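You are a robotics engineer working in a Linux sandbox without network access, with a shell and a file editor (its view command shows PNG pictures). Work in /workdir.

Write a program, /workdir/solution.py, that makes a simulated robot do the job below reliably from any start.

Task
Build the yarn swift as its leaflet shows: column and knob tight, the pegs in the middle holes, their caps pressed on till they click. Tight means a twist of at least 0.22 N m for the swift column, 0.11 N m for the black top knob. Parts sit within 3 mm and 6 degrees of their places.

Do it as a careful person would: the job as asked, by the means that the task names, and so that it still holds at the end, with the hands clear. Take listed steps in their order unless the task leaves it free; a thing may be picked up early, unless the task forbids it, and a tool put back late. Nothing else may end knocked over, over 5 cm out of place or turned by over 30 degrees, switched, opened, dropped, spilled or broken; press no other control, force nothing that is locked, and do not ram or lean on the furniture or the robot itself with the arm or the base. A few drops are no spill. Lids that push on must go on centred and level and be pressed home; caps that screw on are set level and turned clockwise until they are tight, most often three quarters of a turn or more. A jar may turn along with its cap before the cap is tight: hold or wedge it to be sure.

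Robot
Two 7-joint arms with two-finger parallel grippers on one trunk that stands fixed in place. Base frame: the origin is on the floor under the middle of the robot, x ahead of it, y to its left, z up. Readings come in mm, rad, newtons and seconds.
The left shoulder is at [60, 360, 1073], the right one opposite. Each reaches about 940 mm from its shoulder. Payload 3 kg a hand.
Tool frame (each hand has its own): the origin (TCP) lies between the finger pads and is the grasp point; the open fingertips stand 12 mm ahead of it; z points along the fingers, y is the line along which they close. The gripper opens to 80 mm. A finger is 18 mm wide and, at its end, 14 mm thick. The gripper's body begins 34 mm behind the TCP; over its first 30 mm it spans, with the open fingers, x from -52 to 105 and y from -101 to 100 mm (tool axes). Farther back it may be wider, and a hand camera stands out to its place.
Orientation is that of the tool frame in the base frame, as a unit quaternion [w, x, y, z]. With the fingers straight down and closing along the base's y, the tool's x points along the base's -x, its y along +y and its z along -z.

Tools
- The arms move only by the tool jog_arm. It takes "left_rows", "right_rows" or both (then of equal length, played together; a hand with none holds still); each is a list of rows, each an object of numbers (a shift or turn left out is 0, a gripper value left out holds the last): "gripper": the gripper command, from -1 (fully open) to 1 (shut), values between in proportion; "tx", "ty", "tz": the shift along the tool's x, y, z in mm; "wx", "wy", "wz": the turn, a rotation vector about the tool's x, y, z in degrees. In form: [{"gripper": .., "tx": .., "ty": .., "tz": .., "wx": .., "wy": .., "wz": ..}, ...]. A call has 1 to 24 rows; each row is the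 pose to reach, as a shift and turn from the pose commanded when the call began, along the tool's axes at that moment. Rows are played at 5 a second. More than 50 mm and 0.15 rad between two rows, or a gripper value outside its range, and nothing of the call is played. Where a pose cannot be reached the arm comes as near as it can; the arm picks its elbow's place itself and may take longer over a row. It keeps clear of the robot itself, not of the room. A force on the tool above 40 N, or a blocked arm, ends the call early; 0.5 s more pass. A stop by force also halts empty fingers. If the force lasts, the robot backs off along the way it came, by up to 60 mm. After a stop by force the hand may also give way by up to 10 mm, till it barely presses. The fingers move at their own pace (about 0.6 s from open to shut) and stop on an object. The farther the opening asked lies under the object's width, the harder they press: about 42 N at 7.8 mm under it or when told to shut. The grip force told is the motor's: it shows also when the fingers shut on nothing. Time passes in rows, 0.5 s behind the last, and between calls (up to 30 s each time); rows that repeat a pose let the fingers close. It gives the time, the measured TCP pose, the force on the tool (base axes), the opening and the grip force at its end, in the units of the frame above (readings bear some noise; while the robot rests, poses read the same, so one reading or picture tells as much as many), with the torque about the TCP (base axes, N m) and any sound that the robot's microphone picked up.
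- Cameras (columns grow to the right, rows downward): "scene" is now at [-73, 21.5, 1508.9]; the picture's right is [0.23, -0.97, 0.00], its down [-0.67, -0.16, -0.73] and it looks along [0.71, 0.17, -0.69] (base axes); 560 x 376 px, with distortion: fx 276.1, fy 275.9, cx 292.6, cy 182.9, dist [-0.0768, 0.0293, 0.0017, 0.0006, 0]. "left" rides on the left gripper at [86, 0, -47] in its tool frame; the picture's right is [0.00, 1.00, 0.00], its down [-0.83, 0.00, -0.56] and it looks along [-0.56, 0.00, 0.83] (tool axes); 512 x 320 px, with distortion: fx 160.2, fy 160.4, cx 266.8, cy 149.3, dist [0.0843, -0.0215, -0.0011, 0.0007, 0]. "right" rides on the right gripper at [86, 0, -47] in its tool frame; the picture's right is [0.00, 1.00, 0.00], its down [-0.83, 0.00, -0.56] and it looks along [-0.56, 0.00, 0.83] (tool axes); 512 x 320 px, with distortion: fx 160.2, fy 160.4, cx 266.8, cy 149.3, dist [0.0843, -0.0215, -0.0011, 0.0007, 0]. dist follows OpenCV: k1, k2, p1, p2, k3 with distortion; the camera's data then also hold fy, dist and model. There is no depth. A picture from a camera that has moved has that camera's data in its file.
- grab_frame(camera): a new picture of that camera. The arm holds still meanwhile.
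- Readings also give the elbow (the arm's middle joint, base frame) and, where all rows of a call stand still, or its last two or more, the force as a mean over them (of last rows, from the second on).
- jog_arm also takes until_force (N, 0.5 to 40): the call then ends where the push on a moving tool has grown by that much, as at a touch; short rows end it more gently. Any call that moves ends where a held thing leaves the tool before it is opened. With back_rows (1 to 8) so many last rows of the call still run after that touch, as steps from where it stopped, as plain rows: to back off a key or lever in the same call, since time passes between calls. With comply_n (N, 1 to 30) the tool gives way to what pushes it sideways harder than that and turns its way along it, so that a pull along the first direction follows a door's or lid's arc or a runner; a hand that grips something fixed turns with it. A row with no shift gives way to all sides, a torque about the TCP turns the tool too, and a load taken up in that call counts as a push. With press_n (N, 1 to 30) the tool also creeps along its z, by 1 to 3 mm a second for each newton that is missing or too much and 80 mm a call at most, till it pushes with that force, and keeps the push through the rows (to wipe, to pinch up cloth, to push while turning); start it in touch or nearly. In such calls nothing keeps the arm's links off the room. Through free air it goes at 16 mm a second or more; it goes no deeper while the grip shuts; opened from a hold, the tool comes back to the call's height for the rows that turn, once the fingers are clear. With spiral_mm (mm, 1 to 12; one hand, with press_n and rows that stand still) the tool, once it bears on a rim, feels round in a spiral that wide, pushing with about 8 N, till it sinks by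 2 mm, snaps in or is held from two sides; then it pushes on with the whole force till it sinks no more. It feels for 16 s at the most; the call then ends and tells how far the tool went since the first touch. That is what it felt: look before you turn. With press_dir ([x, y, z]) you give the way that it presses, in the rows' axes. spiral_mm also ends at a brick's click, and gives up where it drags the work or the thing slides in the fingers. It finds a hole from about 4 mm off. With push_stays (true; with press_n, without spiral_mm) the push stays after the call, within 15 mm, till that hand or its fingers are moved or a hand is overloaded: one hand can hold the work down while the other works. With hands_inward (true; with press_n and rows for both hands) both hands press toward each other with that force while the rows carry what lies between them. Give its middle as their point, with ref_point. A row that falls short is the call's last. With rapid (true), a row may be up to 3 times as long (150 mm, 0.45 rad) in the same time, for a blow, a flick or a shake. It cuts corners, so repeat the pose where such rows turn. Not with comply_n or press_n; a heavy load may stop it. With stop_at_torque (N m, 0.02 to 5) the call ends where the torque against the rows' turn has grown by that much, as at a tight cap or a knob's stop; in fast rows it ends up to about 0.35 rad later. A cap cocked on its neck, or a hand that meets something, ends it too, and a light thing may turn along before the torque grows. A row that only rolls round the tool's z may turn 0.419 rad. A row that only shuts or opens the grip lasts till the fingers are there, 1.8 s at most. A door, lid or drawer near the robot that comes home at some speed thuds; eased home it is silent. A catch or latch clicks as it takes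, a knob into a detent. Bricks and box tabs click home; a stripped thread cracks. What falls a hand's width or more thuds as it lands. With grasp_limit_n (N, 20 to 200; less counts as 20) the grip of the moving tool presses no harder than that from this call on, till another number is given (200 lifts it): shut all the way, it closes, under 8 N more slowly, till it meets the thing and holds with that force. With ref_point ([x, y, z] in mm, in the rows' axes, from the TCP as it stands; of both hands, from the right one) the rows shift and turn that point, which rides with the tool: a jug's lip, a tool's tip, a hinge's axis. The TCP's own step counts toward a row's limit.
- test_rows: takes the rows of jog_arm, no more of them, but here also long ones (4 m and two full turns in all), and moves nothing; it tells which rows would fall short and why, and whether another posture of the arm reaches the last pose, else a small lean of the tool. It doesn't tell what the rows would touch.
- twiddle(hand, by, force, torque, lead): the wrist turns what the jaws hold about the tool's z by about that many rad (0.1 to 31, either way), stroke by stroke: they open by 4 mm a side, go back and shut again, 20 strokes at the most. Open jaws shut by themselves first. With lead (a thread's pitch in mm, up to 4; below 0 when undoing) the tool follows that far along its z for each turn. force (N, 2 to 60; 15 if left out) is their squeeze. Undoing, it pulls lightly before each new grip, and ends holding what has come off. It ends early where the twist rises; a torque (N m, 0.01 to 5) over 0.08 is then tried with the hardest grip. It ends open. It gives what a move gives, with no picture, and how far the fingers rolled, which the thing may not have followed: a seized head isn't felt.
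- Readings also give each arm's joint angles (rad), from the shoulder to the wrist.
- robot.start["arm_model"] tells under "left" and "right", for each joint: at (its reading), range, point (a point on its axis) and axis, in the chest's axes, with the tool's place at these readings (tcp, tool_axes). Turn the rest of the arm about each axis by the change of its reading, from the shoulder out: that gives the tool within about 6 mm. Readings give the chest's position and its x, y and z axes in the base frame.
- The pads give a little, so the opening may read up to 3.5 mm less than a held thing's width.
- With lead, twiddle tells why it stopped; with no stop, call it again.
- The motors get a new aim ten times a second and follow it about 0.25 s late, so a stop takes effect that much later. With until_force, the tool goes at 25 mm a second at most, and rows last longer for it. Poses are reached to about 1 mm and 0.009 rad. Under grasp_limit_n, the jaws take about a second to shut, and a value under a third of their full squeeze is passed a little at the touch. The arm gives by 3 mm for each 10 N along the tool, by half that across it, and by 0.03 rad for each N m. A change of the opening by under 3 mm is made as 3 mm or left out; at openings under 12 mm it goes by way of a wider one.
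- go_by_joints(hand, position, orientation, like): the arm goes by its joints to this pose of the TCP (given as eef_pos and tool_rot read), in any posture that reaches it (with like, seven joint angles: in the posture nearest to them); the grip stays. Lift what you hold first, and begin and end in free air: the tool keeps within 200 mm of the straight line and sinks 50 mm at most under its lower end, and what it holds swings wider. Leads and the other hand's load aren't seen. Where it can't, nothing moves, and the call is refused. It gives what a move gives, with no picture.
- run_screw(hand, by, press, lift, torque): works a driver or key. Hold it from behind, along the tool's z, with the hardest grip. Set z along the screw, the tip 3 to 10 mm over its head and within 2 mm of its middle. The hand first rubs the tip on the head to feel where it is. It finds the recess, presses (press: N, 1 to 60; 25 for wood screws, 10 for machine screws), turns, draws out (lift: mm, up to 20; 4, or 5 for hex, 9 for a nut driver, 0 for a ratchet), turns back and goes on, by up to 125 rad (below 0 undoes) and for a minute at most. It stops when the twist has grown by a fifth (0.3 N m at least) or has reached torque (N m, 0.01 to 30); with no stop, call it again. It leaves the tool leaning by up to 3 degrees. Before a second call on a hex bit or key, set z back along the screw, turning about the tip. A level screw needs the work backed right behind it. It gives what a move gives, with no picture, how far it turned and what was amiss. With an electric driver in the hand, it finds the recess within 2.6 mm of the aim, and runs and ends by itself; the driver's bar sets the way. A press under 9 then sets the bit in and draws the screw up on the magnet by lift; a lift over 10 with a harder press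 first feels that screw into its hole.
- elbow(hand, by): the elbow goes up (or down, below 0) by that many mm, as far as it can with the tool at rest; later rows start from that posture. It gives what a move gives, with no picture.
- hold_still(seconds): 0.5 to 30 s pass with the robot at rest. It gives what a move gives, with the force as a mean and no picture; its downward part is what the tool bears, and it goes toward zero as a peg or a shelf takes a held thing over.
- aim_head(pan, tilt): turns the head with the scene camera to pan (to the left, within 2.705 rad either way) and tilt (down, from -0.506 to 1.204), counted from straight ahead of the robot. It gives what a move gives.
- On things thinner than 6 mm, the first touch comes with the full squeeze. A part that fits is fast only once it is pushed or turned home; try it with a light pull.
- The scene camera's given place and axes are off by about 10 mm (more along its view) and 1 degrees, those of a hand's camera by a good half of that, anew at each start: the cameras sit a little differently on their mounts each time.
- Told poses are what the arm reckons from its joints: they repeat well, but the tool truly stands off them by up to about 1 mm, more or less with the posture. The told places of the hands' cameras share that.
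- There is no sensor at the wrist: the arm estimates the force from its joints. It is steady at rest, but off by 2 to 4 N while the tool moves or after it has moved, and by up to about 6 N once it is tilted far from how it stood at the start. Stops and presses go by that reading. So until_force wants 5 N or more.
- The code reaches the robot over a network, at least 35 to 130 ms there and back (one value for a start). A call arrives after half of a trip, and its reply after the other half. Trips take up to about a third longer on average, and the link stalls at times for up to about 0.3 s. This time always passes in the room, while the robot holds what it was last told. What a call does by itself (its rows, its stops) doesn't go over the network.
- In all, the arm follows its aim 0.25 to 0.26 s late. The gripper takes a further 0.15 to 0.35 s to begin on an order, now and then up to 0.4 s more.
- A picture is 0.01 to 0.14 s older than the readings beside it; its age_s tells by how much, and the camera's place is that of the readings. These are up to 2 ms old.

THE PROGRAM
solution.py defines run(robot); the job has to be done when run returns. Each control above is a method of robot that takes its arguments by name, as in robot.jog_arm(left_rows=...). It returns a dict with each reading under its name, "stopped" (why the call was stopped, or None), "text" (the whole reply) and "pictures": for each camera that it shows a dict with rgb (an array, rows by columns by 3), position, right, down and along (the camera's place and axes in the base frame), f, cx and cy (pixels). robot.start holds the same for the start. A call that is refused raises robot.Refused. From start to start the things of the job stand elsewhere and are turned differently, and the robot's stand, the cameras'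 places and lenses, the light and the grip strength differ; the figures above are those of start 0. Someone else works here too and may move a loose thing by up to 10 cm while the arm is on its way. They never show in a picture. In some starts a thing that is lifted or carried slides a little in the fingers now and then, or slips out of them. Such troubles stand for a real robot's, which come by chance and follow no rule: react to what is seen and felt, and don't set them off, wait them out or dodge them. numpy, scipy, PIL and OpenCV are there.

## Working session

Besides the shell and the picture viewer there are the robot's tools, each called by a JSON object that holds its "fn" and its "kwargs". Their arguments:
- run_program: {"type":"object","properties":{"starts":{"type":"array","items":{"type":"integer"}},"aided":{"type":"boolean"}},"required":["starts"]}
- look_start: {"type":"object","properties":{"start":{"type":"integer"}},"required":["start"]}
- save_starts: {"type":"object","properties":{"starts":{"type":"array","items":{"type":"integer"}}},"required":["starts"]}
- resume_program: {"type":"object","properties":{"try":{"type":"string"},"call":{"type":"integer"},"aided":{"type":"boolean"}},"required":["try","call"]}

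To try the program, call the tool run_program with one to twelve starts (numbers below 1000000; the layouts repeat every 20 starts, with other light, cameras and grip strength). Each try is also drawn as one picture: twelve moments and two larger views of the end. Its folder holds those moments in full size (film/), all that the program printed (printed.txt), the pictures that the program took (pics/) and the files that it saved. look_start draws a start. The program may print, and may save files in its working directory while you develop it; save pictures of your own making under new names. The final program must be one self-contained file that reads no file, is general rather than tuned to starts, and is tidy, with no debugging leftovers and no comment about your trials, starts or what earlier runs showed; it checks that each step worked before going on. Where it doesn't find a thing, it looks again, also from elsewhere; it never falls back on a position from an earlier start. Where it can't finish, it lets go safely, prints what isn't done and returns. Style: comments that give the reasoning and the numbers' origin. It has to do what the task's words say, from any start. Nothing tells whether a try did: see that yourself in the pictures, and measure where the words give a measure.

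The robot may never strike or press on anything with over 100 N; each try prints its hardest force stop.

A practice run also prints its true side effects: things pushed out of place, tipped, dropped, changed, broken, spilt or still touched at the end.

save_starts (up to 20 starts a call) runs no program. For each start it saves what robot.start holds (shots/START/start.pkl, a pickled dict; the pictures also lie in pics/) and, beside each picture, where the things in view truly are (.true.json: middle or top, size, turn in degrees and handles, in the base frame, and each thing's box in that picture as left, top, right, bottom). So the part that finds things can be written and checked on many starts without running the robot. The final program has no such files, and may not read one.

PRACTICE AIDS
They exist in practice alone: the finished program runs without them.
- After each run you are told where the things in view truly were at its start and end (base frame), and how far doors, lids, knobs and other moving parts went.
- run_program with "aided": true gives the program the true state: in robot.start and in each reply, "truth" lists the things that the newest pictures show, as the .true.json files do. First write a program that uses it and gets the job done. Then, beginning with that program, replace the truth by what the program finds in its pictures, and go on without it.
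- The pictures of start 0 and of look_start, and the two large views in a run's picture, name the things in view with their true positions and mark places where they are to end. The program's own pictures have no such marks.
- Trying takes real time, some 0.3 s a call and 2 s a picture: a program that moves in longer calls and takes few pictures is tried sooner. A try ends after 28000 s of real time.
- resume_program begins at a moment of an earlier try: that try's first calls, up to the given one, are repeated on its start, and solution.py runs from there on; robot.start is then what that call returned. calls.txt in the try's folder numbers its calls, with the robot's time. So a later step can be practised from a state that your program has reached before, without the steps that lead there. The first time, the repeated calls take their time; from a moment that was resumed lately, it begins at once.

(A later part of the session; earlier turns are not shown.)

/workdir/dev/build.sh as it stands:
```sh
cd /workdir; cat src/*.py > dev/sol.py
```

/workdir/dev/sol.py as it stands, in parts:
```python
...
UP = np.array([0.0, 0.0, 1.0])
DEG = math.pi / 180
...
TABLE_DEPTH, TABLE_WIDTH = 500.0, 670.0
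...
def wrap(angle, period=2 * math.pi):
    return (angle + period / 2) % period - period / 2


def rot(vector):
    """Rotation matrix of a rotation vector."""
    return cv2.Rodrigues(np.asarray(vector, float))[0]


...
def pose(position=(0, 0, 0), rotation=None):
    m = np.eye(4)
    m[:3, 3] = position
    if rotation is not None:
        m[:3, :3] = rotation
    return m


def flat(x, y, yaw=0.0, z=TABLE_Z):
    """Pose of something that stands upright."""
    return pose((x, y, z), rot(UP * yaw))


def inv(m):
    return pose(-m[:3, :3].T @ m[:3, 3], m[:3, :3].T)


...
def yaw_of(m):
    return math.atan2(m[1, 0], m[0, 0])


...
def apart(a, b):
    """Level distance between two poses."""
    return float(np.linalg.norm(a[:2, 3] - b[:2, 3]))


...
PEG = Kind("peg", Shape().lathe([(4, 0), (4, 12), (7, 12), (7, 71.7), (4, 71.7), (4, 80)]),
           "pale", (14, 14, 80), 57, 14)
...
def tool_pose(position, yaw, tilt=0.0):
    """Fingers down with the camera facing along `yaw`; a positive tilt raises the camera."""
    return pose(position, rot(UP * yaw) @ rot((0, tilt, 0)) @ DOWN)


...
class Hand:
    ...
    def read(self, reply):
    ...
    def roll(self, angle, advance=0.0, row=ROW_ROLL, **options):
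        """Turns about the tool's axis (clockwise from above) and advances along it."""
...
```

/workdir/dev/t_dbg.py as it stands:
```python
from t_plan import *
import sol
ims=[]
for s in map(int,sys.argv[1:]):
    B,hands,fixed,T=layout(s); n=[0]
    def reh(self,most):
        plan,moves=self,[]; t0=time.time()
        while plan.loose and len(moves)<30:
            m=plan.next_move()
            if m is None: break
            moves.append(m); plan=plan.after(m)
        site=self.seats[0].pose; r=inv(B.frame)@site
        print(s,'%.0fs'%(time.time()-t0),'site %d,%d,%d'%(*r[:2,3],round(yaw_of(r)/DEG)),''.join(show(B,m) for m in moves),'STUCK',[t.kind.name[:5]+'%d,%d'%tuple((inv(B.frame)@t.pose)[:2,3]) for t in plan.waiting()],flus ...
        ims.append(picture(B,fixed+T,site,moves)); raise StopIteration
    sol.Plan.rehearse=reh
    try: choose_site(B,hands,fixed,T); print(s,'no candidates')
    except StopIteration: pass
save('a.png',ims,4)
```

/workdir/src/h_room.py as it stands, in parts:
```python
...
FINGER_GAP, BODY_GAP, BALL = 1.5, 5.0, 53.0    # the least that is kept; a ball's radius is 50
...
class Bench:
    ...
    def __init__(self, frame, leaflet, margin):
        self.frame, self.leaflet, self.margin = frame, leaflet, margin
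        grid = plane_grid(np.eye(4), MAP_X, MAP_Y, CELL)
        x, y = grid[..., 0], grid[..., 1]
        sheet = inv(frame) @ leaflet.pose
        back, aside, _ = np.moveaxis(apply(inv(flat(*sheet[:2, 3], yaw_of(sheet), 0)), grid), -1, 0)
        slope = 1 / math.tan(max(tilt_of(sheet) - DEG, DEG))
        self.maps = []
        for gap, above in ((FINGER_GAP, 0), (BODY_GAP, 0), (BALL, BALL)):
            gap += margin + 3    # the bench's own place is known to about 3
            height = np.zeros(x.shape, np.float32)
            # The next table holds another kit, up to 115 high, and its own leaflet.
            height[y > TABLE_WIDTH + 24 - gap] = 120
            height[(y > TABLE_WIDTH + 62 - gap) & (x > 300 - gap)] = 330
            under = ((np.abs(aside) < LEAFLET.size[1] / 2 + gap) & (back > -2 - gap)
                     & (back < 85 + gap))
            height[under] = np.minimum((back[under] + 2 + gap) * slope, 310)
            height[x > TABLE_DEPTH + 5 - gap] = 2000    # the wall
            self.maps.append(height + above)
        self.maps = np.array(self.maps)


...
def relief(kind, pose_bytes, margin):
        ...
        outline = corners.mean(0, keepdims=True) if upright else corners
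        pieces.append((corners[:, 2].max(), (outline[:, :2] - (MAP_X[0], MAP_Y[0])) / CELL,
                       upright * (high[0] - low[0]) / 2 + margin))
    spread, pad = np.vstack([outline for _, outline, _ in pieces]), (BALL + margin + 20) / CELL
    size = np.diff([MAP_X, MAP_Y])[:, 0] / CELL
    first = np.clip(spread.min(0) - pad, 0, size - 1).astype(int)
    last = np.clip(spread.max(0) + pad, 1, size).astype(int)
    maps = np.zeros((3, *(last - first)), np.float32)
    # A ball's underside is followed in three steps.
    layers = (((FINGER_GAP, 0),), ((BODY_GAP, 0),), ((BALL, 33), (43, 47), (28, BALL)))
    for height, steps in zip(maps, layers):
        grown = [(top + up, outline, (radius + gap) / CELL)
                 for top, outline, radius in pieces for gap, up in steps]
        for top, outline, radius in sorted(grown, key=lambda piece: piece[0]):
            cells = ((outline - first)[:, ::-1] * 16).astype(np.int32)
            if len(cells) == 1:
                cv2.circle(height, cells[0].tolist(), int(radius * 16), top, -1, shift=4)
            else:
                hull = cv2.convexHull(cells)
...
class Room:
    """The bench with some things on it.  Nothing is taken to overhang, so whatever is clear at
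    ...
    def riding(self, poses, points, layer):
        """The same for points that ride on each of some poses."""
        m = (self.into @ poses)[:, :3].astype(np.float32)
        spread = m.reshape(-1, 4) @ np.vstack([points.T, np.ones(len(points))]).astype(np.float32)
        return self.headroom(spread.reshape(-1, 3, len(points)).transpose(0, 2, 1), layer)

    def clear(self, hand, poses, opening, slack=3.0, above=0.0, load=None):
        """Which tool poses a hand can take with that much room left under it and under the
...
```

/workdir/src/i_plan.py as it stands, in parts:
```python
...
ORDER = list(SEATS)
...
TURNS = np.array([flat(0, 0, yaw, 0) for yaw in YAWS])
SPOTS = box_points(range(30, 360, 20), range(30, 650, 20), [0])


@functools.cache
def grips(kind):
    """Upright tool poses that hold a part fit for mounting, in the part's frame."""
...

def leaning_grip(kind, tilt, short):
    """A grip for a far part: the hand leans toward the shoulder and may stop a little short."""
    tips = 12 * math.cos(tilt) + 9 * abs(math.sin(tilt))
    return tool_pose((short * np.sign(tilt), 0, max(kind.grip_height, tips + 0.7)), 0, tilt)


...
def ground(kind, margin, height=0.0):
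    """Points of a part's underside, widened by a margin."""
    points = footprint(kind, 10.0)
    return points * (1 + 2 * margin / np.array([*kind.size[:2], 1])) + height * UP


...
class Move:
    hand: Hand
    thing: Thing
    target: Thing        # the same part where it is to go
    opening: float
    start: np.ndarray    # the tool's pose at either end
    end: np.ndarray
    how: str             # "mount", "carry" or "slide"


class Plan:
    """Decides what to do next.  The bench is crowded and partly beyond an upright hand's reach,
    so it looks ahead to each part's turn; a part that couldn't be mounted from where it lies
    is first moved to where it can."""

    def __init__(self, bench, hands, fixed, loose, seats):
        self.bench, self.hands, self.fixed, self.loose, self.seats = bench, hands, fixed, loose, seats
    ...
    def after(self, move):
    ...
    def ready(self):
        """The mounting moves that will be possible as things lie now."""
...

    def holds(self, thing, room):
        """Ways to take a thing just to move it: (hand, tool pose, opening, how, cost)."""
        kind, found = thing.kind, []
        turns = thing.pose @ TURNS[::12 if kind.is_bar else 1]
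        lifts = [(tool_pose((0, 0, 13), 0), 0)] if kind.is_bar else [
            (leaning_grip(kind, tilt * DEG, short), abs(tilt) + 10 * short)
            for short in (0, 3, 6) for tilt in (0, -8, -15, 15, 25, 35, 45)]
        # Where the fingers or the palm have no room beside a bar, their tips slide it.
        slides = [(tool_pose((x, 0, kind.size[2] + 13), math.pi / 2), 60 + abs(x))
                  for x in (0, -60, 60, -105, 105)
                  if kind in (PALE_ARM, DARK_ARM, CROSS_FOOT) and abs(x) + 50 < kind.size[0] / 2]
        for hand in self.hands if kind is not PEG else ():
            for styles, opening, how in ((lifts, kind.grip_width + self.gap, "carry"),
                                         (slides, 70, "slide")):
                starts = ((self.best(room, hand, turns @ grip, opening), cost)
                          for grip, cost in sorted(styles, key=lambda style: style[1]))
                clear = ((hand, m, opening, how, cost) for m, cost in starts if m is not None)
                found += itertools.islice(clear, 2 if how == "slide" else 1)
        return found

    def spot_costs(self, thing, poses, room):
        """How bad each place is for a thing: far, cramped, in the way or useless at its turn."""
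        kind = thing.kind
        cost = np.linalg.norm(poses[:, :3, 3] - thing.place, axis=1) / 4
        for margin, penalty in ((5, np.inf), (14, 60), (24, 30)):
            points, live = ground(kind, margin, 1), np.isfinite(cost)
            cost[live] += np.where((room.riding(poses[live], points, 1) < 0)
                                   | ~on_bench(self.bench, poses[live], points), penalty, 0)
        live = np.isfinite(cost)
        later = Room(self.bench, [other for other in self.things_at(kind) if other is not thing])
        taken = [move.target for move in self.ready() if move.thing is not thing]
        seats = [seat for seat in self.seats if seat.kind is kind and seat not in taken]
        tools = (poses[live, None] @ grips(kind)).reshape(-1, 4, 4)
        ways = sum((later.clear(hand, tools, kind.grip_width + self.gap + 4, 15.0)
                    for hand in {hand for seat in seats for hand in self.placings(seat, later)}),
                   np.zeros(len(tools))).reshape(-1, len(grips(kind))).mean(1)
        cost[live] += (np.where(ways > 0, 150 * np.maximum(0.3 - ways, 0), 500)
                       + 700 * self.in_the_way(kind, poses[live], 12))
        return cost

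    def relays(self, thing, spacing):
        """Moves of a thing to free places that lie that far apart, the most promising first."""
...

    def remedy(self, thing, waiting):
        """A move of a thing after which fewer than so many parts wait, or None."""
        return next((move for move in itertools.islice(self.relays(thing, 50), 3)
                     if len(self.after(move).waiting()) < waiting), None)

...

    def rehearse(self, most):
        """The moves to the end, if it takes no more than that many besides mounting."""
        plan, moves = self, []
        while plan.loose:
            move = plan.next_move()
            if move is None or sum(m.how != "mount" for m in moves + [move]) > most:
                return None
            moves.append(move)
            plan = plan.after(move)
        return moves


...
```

```bash
cd /workdir && python3 - <<'E'
s=open('src/h_room.py').read()
s=s.replace('''    # A ball's underside is followed in three steps.
    layers = (((FINGER_GAP, 0),), ((BODY_GAP, 0),), ((BALL, 33), (43, 47), (28, BALL)))
''','''    # A ball's underside is followed in steps.
    rings = (0, 18, 30, 39, 46, 50, BALL)
    layers = ([(FINGER_GAP, 0)], [(BODY_GAP, 0)],
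              [(outer, math.sqrt(BALL ** 2 - inner ** 2)) for inner, outer in zip(rings, rings[1:])])
''')
s=s.replace("            gap += margin + 3    # the bench's own place is known to about 3\n","            gap += 2 * margin\n")
s=s.replace("height[y > TABLE_WIDTH + 24 - gap]","height[y > TABLE_WIDTH + 22 - gap]")
open('src/h_room.py','w').write(s)

s=open('src/i_plan.py').read()
a=s.index('def leaning_grip'); b=s.index('@functools.cache\ndef ground')
s=s[:a]+'''def leaning_grip(kind, tilt, stretch):
    """A grip on a round part by a hand that leans, to reach farther or to clear something.  The
    part stays 4.5 inside the pads' edges; with `stretch` it is as far out as that allows."""
    c, s = math.cos(tilt), abs(math.sin(tilt))
    height = max(kind.grip_height, 12 * c + 9 * s + 0.5)
    top = max(high[2] for low, high, _ in kind.shape.solids if high[0] - low[0] > kind.grip_width - 1)
    # These count outward from the fingertip's lowest corner.
    middle, least = 9 * c - 12 * s, 4.5 * (1 - s)
    most = min(18 * c - 4.5, (top - 4 - (height - 12 * c - 9 * s)) * c / (s + 1e-6))
    out = max(least, most if stretch else min(middle, most))
    return tool_pose(((out - middle) * (1 if tilt > 0 else -1), 0, height), 0, tilt)


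@functools.cache
def moving_grips(kind):
    """Ways to take a part just to move it: (how, tool poses in its frame, their costs)."""
    if not kind.is_bar:
        tilts = (0, -8, -13, -18, -23, -30, -37, 10, 18, 25, 31, 37, 43, 47, 51)
        styles = [(leaning_grip(kind, tilt * DEG, stretch), abs(tilt) + 25 * stretch)
                  for tilt in tilts for stretch in (False, True)]
        turns = np.array([flat(0, 0, yaw, 0) for yaw in np.arange(0, 360, 3) * DEG])
        return [("carry", *zip(*[(turns @ grip, cost) for grip, cost in styles]))]
    # Where the fingers or the palm have no room beside a bar, the tips on its top slide it.
    reach = kind.size[0] / 2 - SLIDE_OPENING / 2 - 16
    slides = [(tool_pose((x, (12 * math.sin(tilt) - 9 * math.cos(tilt)) * bool(tilt),
                          kind.size[2] + 1 + 12 * math.cos(tilt) + 9 * abs(math.sin(tilt))),
                         math.pi / 2, tilt), 60 + abs(x) + abs(tilt) / DEG)
              for x in np.linspace(-reach, reach, 5) for tilt in (0, -15 * DEG, 15 * DEG)]
    return [("carry", [TURNS[::12] @ tool_pose((0, 0, 13), 0)], [0]),
            ("slide", *zip(*[(TURNS[::12] @ grip, cost) for grip, cost in slides]))]


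'''+s[b:]
s=s.replace("SPOTS = box_points","SLIDE_OPENING = 64.0\nSPOTS = box_points")
s=s.replace('''    how: str             # "mount", "carry" or "slide"
''','''    how: str             # "mount", "carry" or "slide"

    def way(self):
        """Poses of the part wherever the move has it down on the bench."""
        start, end = self.thing.pose, self.target.pose
        turn = wrap(yaw_of(end) - yaw_of(start))
        return np.array([pose(start[:3, 3] + f * (end - start)[:3, 3], rot(UP * f * turn) @ start[:3, :3])
                         for f in np.linspace(0, 1, 18 if self.how == "slide" else 2)])
''')
a=s.index('    def holds('); b=s.index('    def spot_costs(')
s=s[:a]+'''    def holds(self, thing, room):
        """The best ways for each hand to move a thing: (hand, tool pose, opening, how, cost)."""
        found = []
        for hand, (how, styles, costs) in itertools.product(self.hands, moving_grips(thing.kind)):
            opening = SLIDE_OPENING if how == "slide" else thing.kind.grip_width + self.gap
            poses = thing.pose @ np.array(styles)
            good = room.clear(hand, poses.reshape(-1, 4, 4), opening, self.slack).reshape(len(poses), -1)
            near = sum(~np.roll(good, k, 1) / abs(k) for k in range(-5, 6) if k and not thing.kind.is_bar)
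            cost = np.where(good, np.array(costs)[:, None] + 5 * near, np.inf).ravel()
            found += [(hand, poses.reshape(-1, 4, 4)[k], opening, how, cost[k])
                      for k in np.argsort(cost)[:3 if how == "slide" else 1] if cost[k] < np.inf]
        return found

'''+s[b:]
a=s.index('    def remedy('); b=s.index('    def rehearse(')
s=s[:a]+'''    def allows(self, move, thing):
        """Whether a move can be made with that thing standing by."""
        room, way = Room(self.bench, [thing]), move.way()
        return (room.clear(move.hand, way @ inv(way[0]) @ move.start, move.opening, self.slack).all()
                and room.riding(way, ground(move.thing.kind, 4, 1), 0).min() > 0)

    def improves(self, move, by=1):
        return len(self.after(move).waiting()) <= len(self.waiting()) - by

    def remedy(self, thing):
        """Moves of a thing, one or else two, after which fewer parts wait."""
        for move in itertools.islice(self.relays(thing, 50), 3):
            if self.improves(move):
                return [move]
        for move in itertools.islice(self.relays(thing, 80), 3):
            plan = self.after(move)
            for second in itertools.islice(plan.relays(move.target, 50), 1):
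                if len(plan.after(second).waiting()) < len(self.waiting()):
                    return [move, second]
        return []

    def without(self, things):
        plan = copy.copy(self)
        plan.loose = [thing for thing in self.loose if thing not in things]
        return plan

    def ways_for(self, thing):
        """The moves that make a thing ready: none if it is, None if there are none."""
        return [] if thing not in self.waiting() else self.remedy(thing) or None

    def make_room(self, thing):
        """A move of one of the parts that keep a thing waiting.  They are found by taking all
        others off in thought and putting back each one that still leaves a way."""
        blockers = sorted((t for t in self.loose if t is not thing and t.kind is not PEG),
                          key=lambda other: -apart(other.pose, thing.pose))
        moves = self.without(blockers).ways_for(thing)
        for other in list(blockers) if moves is not None else ():
            plan = self.without([t for t in blockers if t is not other])
            if (all(self.allows(move, other) for move in moves)
                    and plan.serves(moves, thing)) or (again := plan.ways_for(thing)) is not None:
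                moves = moves if plan.serves(moves, thing) and all(self.allows(move, other) for move in moves) else again
                blockers.remove(other)
        for other in blockers[::-1] if moves is not None else ():
            rest = [t for t in blockers if t is not other]
            for move in itertools.islice(self.relays(other, 45), 25):
                if (all(self.allows(later, move.target) for later in moves)
                        and self.after(move).without(rest).serves(moves, thing)
                        and self.improves(move, 0)):
                    return move
        return None

    def serves(self, moves, thing):
        """Whether a thing is ready after these moves of it."""
        plan = functools.reduce(Plan.after, moves, self)
        return (moves[-1].target if moves else thing) not in plan.waiting()

    def next_move(self):
        waiting = self.waiting()
        due = min(ORDER.index(thing.kind) for thing in self.loose)
        mount = next((move for move in self.ready() if move.thing.kind is ORDER[due]), None)
        hops = []
        for thing in waiting:
            moves = self.remedy(thing) if thing.kind is not PEG else []
            if len(moves) == 1:
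                return moves[0]
            hops.append(moves)
        # The others may go on waiting, as the bench empties, unless this step builds over them.
        rooms = [Room(self.bench, self.fixed + more) for more in ([], [mount.target] if mount else [])]
        for thing, moves in zip(waiting, hops):
            if mount is None or (self.holds(thing, rooms[0]) and not self.holds(thing, rooms[1])):
                move = moves[0] if moves else self.make_room(thing)
                if move:
                    return move
        return mount

'''+s[b:]
open('src/i_plan.py','w').write(s)
E
sh dev/build.sh; cd dev; OMP_NUM_THREADS=1 python3 t_dbg.py 1 2 5 7 8 9 12 14 | sed 's/ carry / /g; s/ t0 / /g'
```

```text
1 10s site 150,340,0 [r colum t13 328,101>290,50][r black t25 278,269>210,50][r green t47 384,89>30,30]L[l slide cross t15 159,179>190,250]LRLL[l slide dark  185,625>190,570]LLRLLLLLLRL STUCK []
2 8s site 180,420,15 [l cross 140,287>150,250][l colum t23 310,243>110,50][r black t37 346,70>30,490][r green t13 292,36>30,190][l green t8 212,178>190,189]LLLL STUCK ['pale 188,639', 'dark 222,586']
5 5s site 135,340,30 [l slide cross 161,235>170,250][l pale  200,525>170,530][l brass 122,467>70,590]LL[l green t47 329,285>290,470]RLL[l slide dark  275,625>290,610][l slide dark  t15 290,610>250,570]LL STUCK ['black380,111']
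7 5s site 180,340,165 [l brass 72,439>70,470][r black t51 420,96>270,90][l green t8 319,174>290,150]LLLLL[l slide dark  284,604>290,570]LLLLLLLLLRL STUCK []
8 10s site 134,420,165 [r colum t37 426,97>310,50][l white 103,359>30,310][l brass 49,357>30,230][r green 73,259>90,50]L STUCK ['cross212,194', 'pale 198,537', 'dark 204,620']
9 8s site 135,320,15 [l white t8 310,387>270,410][l green 80,238>50,170][r green t8 343,46>310,50]L[l slide cross 223,186>170,210]LLLL[l slide dark  189,597>190,570]LLR[r green t47 414,70>50,50]LLRRRLRL STUCK []
12 28s site 135,380,165 [r green t8 331,98>310,90]L[l pale  199,524>190,430][l slide dark  t15 191,589>190,570][r black 246,243>250,70][r green t18 330,240>50,590] STUCK ['cross145,176', 'pale 190,430', 'brass232,645']
14 5s site 180,300,60 [l slide studd 225,213>210,270][l brass 75,435>110,450][r green t10 328,67>50,450]LLLLL[l slide dark  284,612>250,570]LLRLLLLLLRL STUCK []
```

```bash
cd /workdir && ls -la . src dev | head -100
```

```text
.:
total 48
drwxr-xr-x  9 agent agent 4096 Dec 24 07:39 .
drwxr-xr-x 22 root  root  4096 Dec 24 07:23 ..
drwxr-xr-x  3 agent agent 4096 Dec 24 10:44 dev
drwxr-xr-x  2 agent agent 4096 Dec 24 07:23 pics
drwxr-xr-x 53 agent agent 4096 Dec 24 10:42 runs
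drwxr-xr-x 42 agent agent 4096 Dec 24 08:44 shots
-rw-r--r--  1 agent agent 2381 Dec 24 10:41 solution.py
drwxr-xr-x  2 agent agent 4096 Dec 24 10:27 src
drwxr-xr-x  3 agent agent 4096 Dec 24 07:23 start0
drwxr-xr-x  2 agent agent 4096 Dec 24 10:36 view

dev:
total 82724
drwxr-xr-x 3 agent agent     4096 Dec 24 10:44 .
drwxr-xr-x 9 agent agent     4096 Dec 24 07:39 ..
drwxr-xr-x 2 agent agent     4096 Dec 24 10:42 __pycache__
-rw-r--r-- 1 agent agent       39 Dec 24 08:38 build.sh
-rw-r--r-- 1 agent agent    19148 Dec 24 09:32 cal.pkl
-rw-r--r-- 1 agent agent     2205 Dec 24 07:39 cal0.py
-rw-r--r-- 1 agent agent 81131233 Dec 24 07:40 cal6.pkl
-rw-r--r-- 1 agent agent  2113096 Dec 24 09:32 col.pkl
-rw-r--r-- 1 agent agent   996965 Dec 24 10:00 cols.pkl
-rw-r--r-- 1 agent agent     3362 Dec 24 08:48 corners.pkl
-rw-r--r-- 1 agent agent      188 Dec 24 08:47 corners.py
-rw-r--r-- 1 agent agent      508 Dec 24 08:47 far.py
-rw-r--r-- 1 agent agent      517 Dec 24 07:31 lay.py
-rw-r--r-- 1 agent agent     8557 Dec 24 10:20 lay0.pkl
-rw-r--r-- 1 agent agent     8566 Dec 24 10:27 lay1.pkl
-rw-r--r-- 1 agent agent     8553 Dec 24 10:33 lay10.pkl
-rw-r--r-- 1 agent agent     8553 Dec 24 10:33 lay12.pkl
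-rw-r--r-- 1 agent agent     8553 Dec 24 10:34 lay14.pkl
-rw-r--r-- 1 agent agent     8572 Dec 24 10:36 lay16.pkl
-rw-r--r-- 1 agent agent     8561 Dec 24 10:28 lay2.pkl
-rw-r--r-- 1 agent agent     8566 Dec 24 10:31 lay3.pkl
-rw-r--r-- 1 agent agent     8564 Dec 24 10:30 lay4.pkl
-rw-r--r-- 1 agent agent     8558 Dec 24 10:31 lay5.pkl
-rw-r--r-- 1 agent agent     8556 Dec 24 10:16 lay6.pkl
-rw-r--r-- 1 agent agent     8566 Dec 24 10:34 lay7.pkl
-rw-r--r-- 1 agent agent     8559 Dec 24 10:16 lay8.pkl
-rw-r--r-- 1 agent agent     8564 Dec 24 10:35 lay9.pkl
-rw-r--r-- 1 agent agent      451 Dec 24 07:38 logv.py
-rw-r--r-- 1 agent agent      293 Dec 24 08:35 m2.py
-rw-r--r-- 1 agent agent      604 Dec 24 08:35 m3.py
-rw-r--r-- 1 agent agent     2351 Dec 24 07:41 meas.py
-rw-r--r-- 1 agent agent      725 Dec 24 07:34 mont.py
-rw-r--r-- 1 agent agent      589 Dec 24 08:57 nb.py
-rw-r--r-- 1 agent agent     1471 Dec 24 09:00 nb2.py
-rw-r--r-- 1 agent agent      309 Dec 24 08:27 o.sh
-rw-r--r-- 1 agent agent      316 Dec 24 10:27 pl.sh
-rw-r--r-- 1 agent agent     1386 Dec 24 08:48 plan_all.py
-rw-r--r-- 1 agent agent      769 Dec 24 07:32 reach.py
-rw-r--r-- 1 agent agent      624 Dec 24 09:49 rec.py
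-rw-r--r-- 1 agent agent    77940 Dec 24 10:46 sol.py
-rw-r--r-- 1 agent agent      255 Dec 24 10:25 t.py
-rw-r--r-- 1 agent agent      658 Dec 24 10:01 t_all.py
-rw-r--r-- 1 agent agent      847 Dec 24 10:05 t_b2.py
-rw-r--r-- 1 agent agent     1318 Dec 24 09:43 t_bench.py
-rw-r--r-- 1 agent agent      927 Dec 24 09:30 t_cal.py
-rw-r--r-- 1 agent agent     2086 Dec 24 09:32 t_col.py
-rw-r--r-- 1 agent agent     1111 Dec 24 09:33 t_col2.py
-rw-r--r-- 1 agent agent      812 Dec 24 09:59 t_col3.py
-rw-r--r-- 1 agent agent      879 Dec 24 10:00 t_col4.py
-rw-r--r-- 1 agent agent      823 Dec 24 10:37 t_dbg.py
-rw-r--r-- 1 agent agent     1472 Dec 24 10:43 t_far.py
-rw-r--r-- 1 agent agent     1809 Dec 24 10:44 t_far2.py
-rw-r--r-- 1 agent agent     1703 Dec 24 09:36 t_find.py
-rw-r--r-- 1 agent agent     2736 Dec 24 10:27 t_plan.py
-rw-r--r-- 1 agent agent     1914 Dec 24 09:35 t_prof.py
-rw-r--r-- 1 agent agent      636 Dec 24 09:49 t_room.py
-rw-r--r-- 1 agent agent     1189 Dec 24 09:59 t_sv.py
-rw-r--r-- 1 agent agent      622 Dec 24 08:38 t_table.py
-rw-r--r-- 1 agent agent      337 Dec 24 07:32 truth.py
-rw-r--r-- 1 agent agent     3521 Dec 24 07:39 v0.py
-rw-r--r-- 1 agent agent     2413 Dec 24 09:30 vt.py
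-rw-r--r-- 1 agent agent     1958 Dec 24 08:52 x2.py
-rw-r--r-- 1 agent agent     4400 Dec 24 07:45 xlib.py

src:
total 100
drwxr-xr-x 2 agent agent  4096 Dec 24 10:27 .
drwxr-xr-x 9 agent agent  4096 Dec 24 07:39 ..
-rw-r--r-- 1 agent agent  2410 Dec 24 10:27 a_head.py
-rw-r--r-- 1 agent agent  7497 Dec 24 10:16 b_parts.py
-rw-r--r-- 1 agent agent  7340 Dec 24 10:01 c_view.py
-rw-r--r-- 1 agent agent  8397 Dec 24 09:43 d_fit.py
-rw-r--r-- 1 agent agent  3590 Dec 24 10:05 e_table.py
-rw-r--r-- 1 agent agent  5862 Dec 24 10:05 f_find.py
-rw-r--r-- 1 agent agent  8147 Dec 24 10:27 g_arm.py
-rw-r--r-- 1 agent agent  8397 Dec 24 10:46 h_room.py
-rw-r--r-- 1 agent agent 20284 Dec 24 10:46 i_plan.py
-rw-r--r-- 1 agent agent  6016 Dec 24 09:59 j_survey.py
```

```bash
cd /workdir && wc -l src/*.py && cat src/a_head.py src/b_parts.py
```

```text
  102 src/a_head.py
  146 src/b_parts.py
  131 src/c_view.py
  154 src/d_fit.py
   62 src/e_table.py
  116 src/f_find.py
  164 src/g_arm.py
  153 src/h_room.py
  378 src/i_plan.py
  132 src/j_survey.py
 1538 total
"""Builds the yarn swift in the order of its leaflet.

Lengths are in mm and angles in rad.  A pose is a 4x4 matrix in the robot's base frame.
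"""
import copy
import functools
import itertools
import math
from dataclasses import dataclass

import cv2
import numpy as np
from scipy.spatial.distance import cdist
from scipy.spatial.transform import Rotation

HANDS = ("left", "right")
UP = np.array([0.0, 0.0, 1.0])
DEG = math.pi / 180

# The bench, measured in rectified pictures.  Its frame has the origin at the front right
# corner of the top, x toward the wall and y to the left.
TABLE_Z = 745.0
TABLE_DEPTH, TABLE_WIDTH = 500.0, 670.0
LEAFLET_X, LEAFLET_Y = 371.0, (139.0, 561.0)    # the foot of the leaflet, which leans back


class Trouble(Exception):
    """A step did not work out; the message says what was seen or felt."""


# ---------------------------------------------------------------------------- geometry

def dot(a, b):
    return np.einsum("...i,...i->...", a, b)[..., None]


def cross(a, b):
    """As np.cross, but far quicker on small arrays."""
    return a[..., [1, 2, 0]] * b[..., [2, 0, 1]] - a[..., [2, 0, 1]] * b[..., [1, 2, 0]]


def unit(v):
    return v / (np.sqrt(dot(v, v)) + 1e-12)


def heading(angle):
    return np.array([math.cos(angle), math.sin(angle), 0.0])


def wrap(angle, period=2 * math.pi):
    return (angle + period / 2) % period - period / 2


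def rot(vector):
    """Rotation matrix of a rotation vector."""
    return cv2.Rodrigues(np.asarray(vector, float))[0]


def rotvec(matrix):
    return Rotation.from_matrix(matrix[:3, :3]).as_rotvec()


def pose(position=(0, 0, 0), rotation=None):
    m = np.eye(4)
    m[:3, 3] = position
    if rotation is not None:
        m[:3, :3] = rotation
    return m


def flat(x, y, yaw=0.0, z=TABLE_Z):
    """Pose of something that stands upright."""
    return pose((x, y, z), rot(UP * yaw))


def inv(m):
    return pose(-m[:3, :3].T @ m[:3, 3], m[:3, :3].T)


def apply(m, points):
    return np.asarray(points, float) @ m[:3, :3].T + m[:3, 3]


def shifted(m, shift):
    return pose(m[:3, 3] + shift, m[:3, :3])


def raised(m, height):
    return shifted(m, UP * height)


def yaw_of(m):
    return math.atan2(m[1, 0], m[0, 0])


def tilt_of(m):
    return math.acos(np.clip(m[2, 2], -1, 1))


def apart(a, b):
    """Level distance between two poses."""
    return float(np.linalg.norm(a[:2, 3] - b[:2, 3]))


# ---------------------------------------------------------------------------- the parts

class Shape:
    """Samples of a part's edges, to be matched with pictures, and the solids that it is made
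    of.  The origin lies under its middle; a bar runs along x."""

    def __init__(self):
        self.rows, self.solids = [], []

    def edges(self, points, tangents, first, second, marked=False, coloured=True):
        """Samples between two faces with these normals.  They show where one face is turned
        away; `marked` ones, such as the rim of a dark hole, show anyway."""
        # Corners are rounded off, and at the bottom they also fade into the part's shadow.
        bevel = -0.35 if marked else np.where(points[..., 2:] == 0, 0.8, 0.2)
        points = points - bevel * unit(first + second)
        columns = np.broadcast_arrays(points, tangents, first, second, [marked, coloured, 0.0])
        self.rows.append(np.stack(columns, -2).reshape(-1, 5, 3))
        table = np.concatenate(self.rows)
        self.points, self.tangents, self.first, self.second = table[:, :4].transpose(1, 0, 2)
        self.marked, self.coloured = table[:, 4, :2].T > 0

    def lathe(self, profile, x=0.0, coloured=True):
        """Adds an upright round piece from its (radius, height) profile, bottom first."""
        turn = np.arange(32) * math.pi / 16
        out, before, after = (np.array([heading(a + d) for a in turn])
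                              for d in (0, -math.pi / 32, math.pi / 32))
        around, centre = np.cross(UP, out), np.array([x, 0.0, 0.0])
        profile = np.array([(0, profile[0][1]), *profile, (0, profile[-1][1])], float)
        ways = unit(np.diff(profile, axis=0))
        for k in range(1, len(ways)):
            (r, z), (end_r, end_z), (a, b), (c, d) = *profile[k:k + 2], *ways[k - 1:k + 1]
            if a * d - b * c > 0:
                self.edges(centre + r * out + z * UP, around, b * out - a * UP, d * out - c * UP,
                           coloured=coloured)
            if end_z > z:
                for along in spaced(end_z - z, 2.5):
                    self.edges(centre + (r + along * c / d) * out + (z + along) * UP,
                               c * out + d * UP, d * before - c * UP, d * after - c * UP,
                               coloured=coloured)
                r = (r + end_r) / 2
                self.solids.append((centre + (-r, -r, z), centre + (r, r, end_z), True))
        return self

    def bar(self, length, width, height, notch=0.0):
        """Adds a bar with a half-deep notch that wide, on top or (below 0) underneath."""
        end, side, gap = length / 2, width / 2, abs(notch) / 2
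        outline = [(-end, 0), (end, 0), (end, height), (-end, height)]
        if notch:
            level = height if notch > 0 else 0
            cut = [(gap, level), (gap, height / 2), (-gap, height / 2), (-gap, level)]
            outline = (outline[:3] + cut + outline[3:] if notch > 0
                       else outline[:1] + cut[::-1] + outline[1:])
            floor = height / 2 * (notch < 0)
            self.solids.append(((-gap, -side, floor), (gap, side, floor + height / 2), False))
        self.solids += [((-end, -side, 0), (-gap, side, height), False),
                        ((gap, -side, 0), (end, side, height), False)]
        corners, y = np.insert(np.array(outline, float), 1, 0, axis=1), np.array([0, 1.0, 0])
        steps = np.roll(corners, -1, 0) - corners
        normals = np.cross(unit(steps), -y)
        for k, corner in enumerate(corners):
            if np.dot(steps[k], normals[k - 1]) < 0:
                self.edges(corner + np.outer(spaced(width, 4) - side, y), y, normals[k - 1],
                           normals[k])
            line = corner + np.outer(spaced(np.linalg.norm(steps[k]), 6), unit(steps[k]))
            for sign in (1, -1):
                self.edges(line + sign * side * y, unit(steps[k]), sign * y, normals[k])
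        return self

    def holes(self, radius, height, *places):
        out = np.array([heading(a) for a in np.arange(12) * math.pi / 6])
        for x in places:
            self.edges((x, 0, height) + radius * out, np.cross(UP, out), UP, -out, marked=True)
        return self

    def rim(self, *corners):
        """Adds the edges of a level top, clockwise from corner to corner."""
        corners = np.insert(np.array(corners, float), 2, 0, axis=1)
        for corner, step in zip(corners, np.diff(corners, axis=0)):
            line = corner + np.outer(spaced(np.linalg.norm(step), 8), unit(step))
            self.edges(line, unit(step), UP, np.cross(UP, unit(step)), marked=True)
        return self


def spaced(length, step):
    count = max(1, round(length / step))
    return (np.arange(count) + 0.5) * length / count


@dataclass(eq=False)
class Kind:
    name: str
    shape: Shape
    colour: str
    size: tuple          # length, width, height
    grip_height: float   # of the TCP over the part's bottom
    grip_width: float

    @property
    def is_bar(self):
        return self.size[0] > 100


# Sizes were measured in calibrated close pictures.  The fingertips stand 12 ahead of the TCP,
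# so a grip height of 12.7 takes a flat part with the tips just off the table.  The bars that
# lap over another one are held high, since the tips come down on that other bar.
HOLE_PLACES = [side * x for x in (85, 115, 145) for side in (1, -1)]
PEG_CIRCLE, RACK_PITCH = 115.0, 42.0
RACK_HOLES = RACK_PITCH * np.array([-1.5, -0.5, 0.5, 1.5])
STUDDED_FOOT = Kind("studded foot", Shape().bar(240, 36, 22, 37).lathe([(4, 11), (4, 34)],
                                                                       coloured=False),
                    "orange", (240, 36, 22), 15, 36)
CROSS_FOOT = Kind("cross foot", Shape().bar(240, 36, 22, -37).holes(4.5, 22, 0),
                  "orange", (240, 36, 22), 24, 36)
COLUMN = Kind("column", Shape().lathe([(17, 0), (17, 12), (13, 22), (13, 28), (17, 37), (17, 40)])
              .lathe([(5, 40), (5, 71), (3, 71), (3, 80)], coloured=False),
              "brown", (34, 34, 80), 58, 10)
RING = Kind("white ring", Shape().lathe([(16, 0), (16, 6)]).holes(5.4, 6, 0),
            "white", (32, 32, 6), 12.7, 32)
PALE_ARM = Kind("pale arm", Shape().bar(320, 26, 20, 26.8).holes(4.4, 20, *HOLE_PLACES)
                .holes(5.4, 10, 0), "pale", (320, 26, 20), 12.7, 26)
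DARK_ARM = Kind("dark arm", Shape().bar(320, 26, 20, -26.8).holes(4.4, 20, *HOLE_PLACES)
                .holes(5.4, 20, 0), "brown", (320, 26, 20), 22, 26)
WASHER = Kind("brass washer", Shape().lathe([(12, 0), (12, 4)]).holes(5.4, 4, 0),
              "brass", (24, 24, 4), 12.5, 24)
KNOB = Kind("black knob", Shape().lathe([(11.4, 0), (11.4, 10), (15.8, 14), (15.8, 22), (11, 25)]),
            "black", (32, 32, 25), 22, 32)
PEG = Kind("peg", Shape().lathe([(4, 0), (4, 12), (7, 12), (7, 71.7), (4, 71.7), (4, 80)]),
           "pale", (14, 14, 80), 57, 14)
CAP = Kind("green cap", Shape().lathe([(11, 0), (12, 3), (12, 12), (9.5, 16), (6.5, 18)]),
           "green", (24, 24, 18), 13, 24)
RACK = Kind("peg rack", Shape().bar(168, 30, 18), "orange", (168, 30, 18), 0, 0)
LEAFLET = Kind("leaflet", Shape().bar(4, 422, 308), None, (4, 422, 308), 0, 0)
BENCH = Kind("bench", Shape().rim((450, 0), (0, 0), (0, TABLE_WIDTH), (450, TABLE_WIDTH)),
             None, (TABLE_DEPTH, TABLE_WIDTH, 0), 0, 0)


@dataclass(eq=False)
class Thing:
    kind: Kind
    pose: np.ndarray

    @property
    def place(self):
        return self.pose[:3, 3]
```

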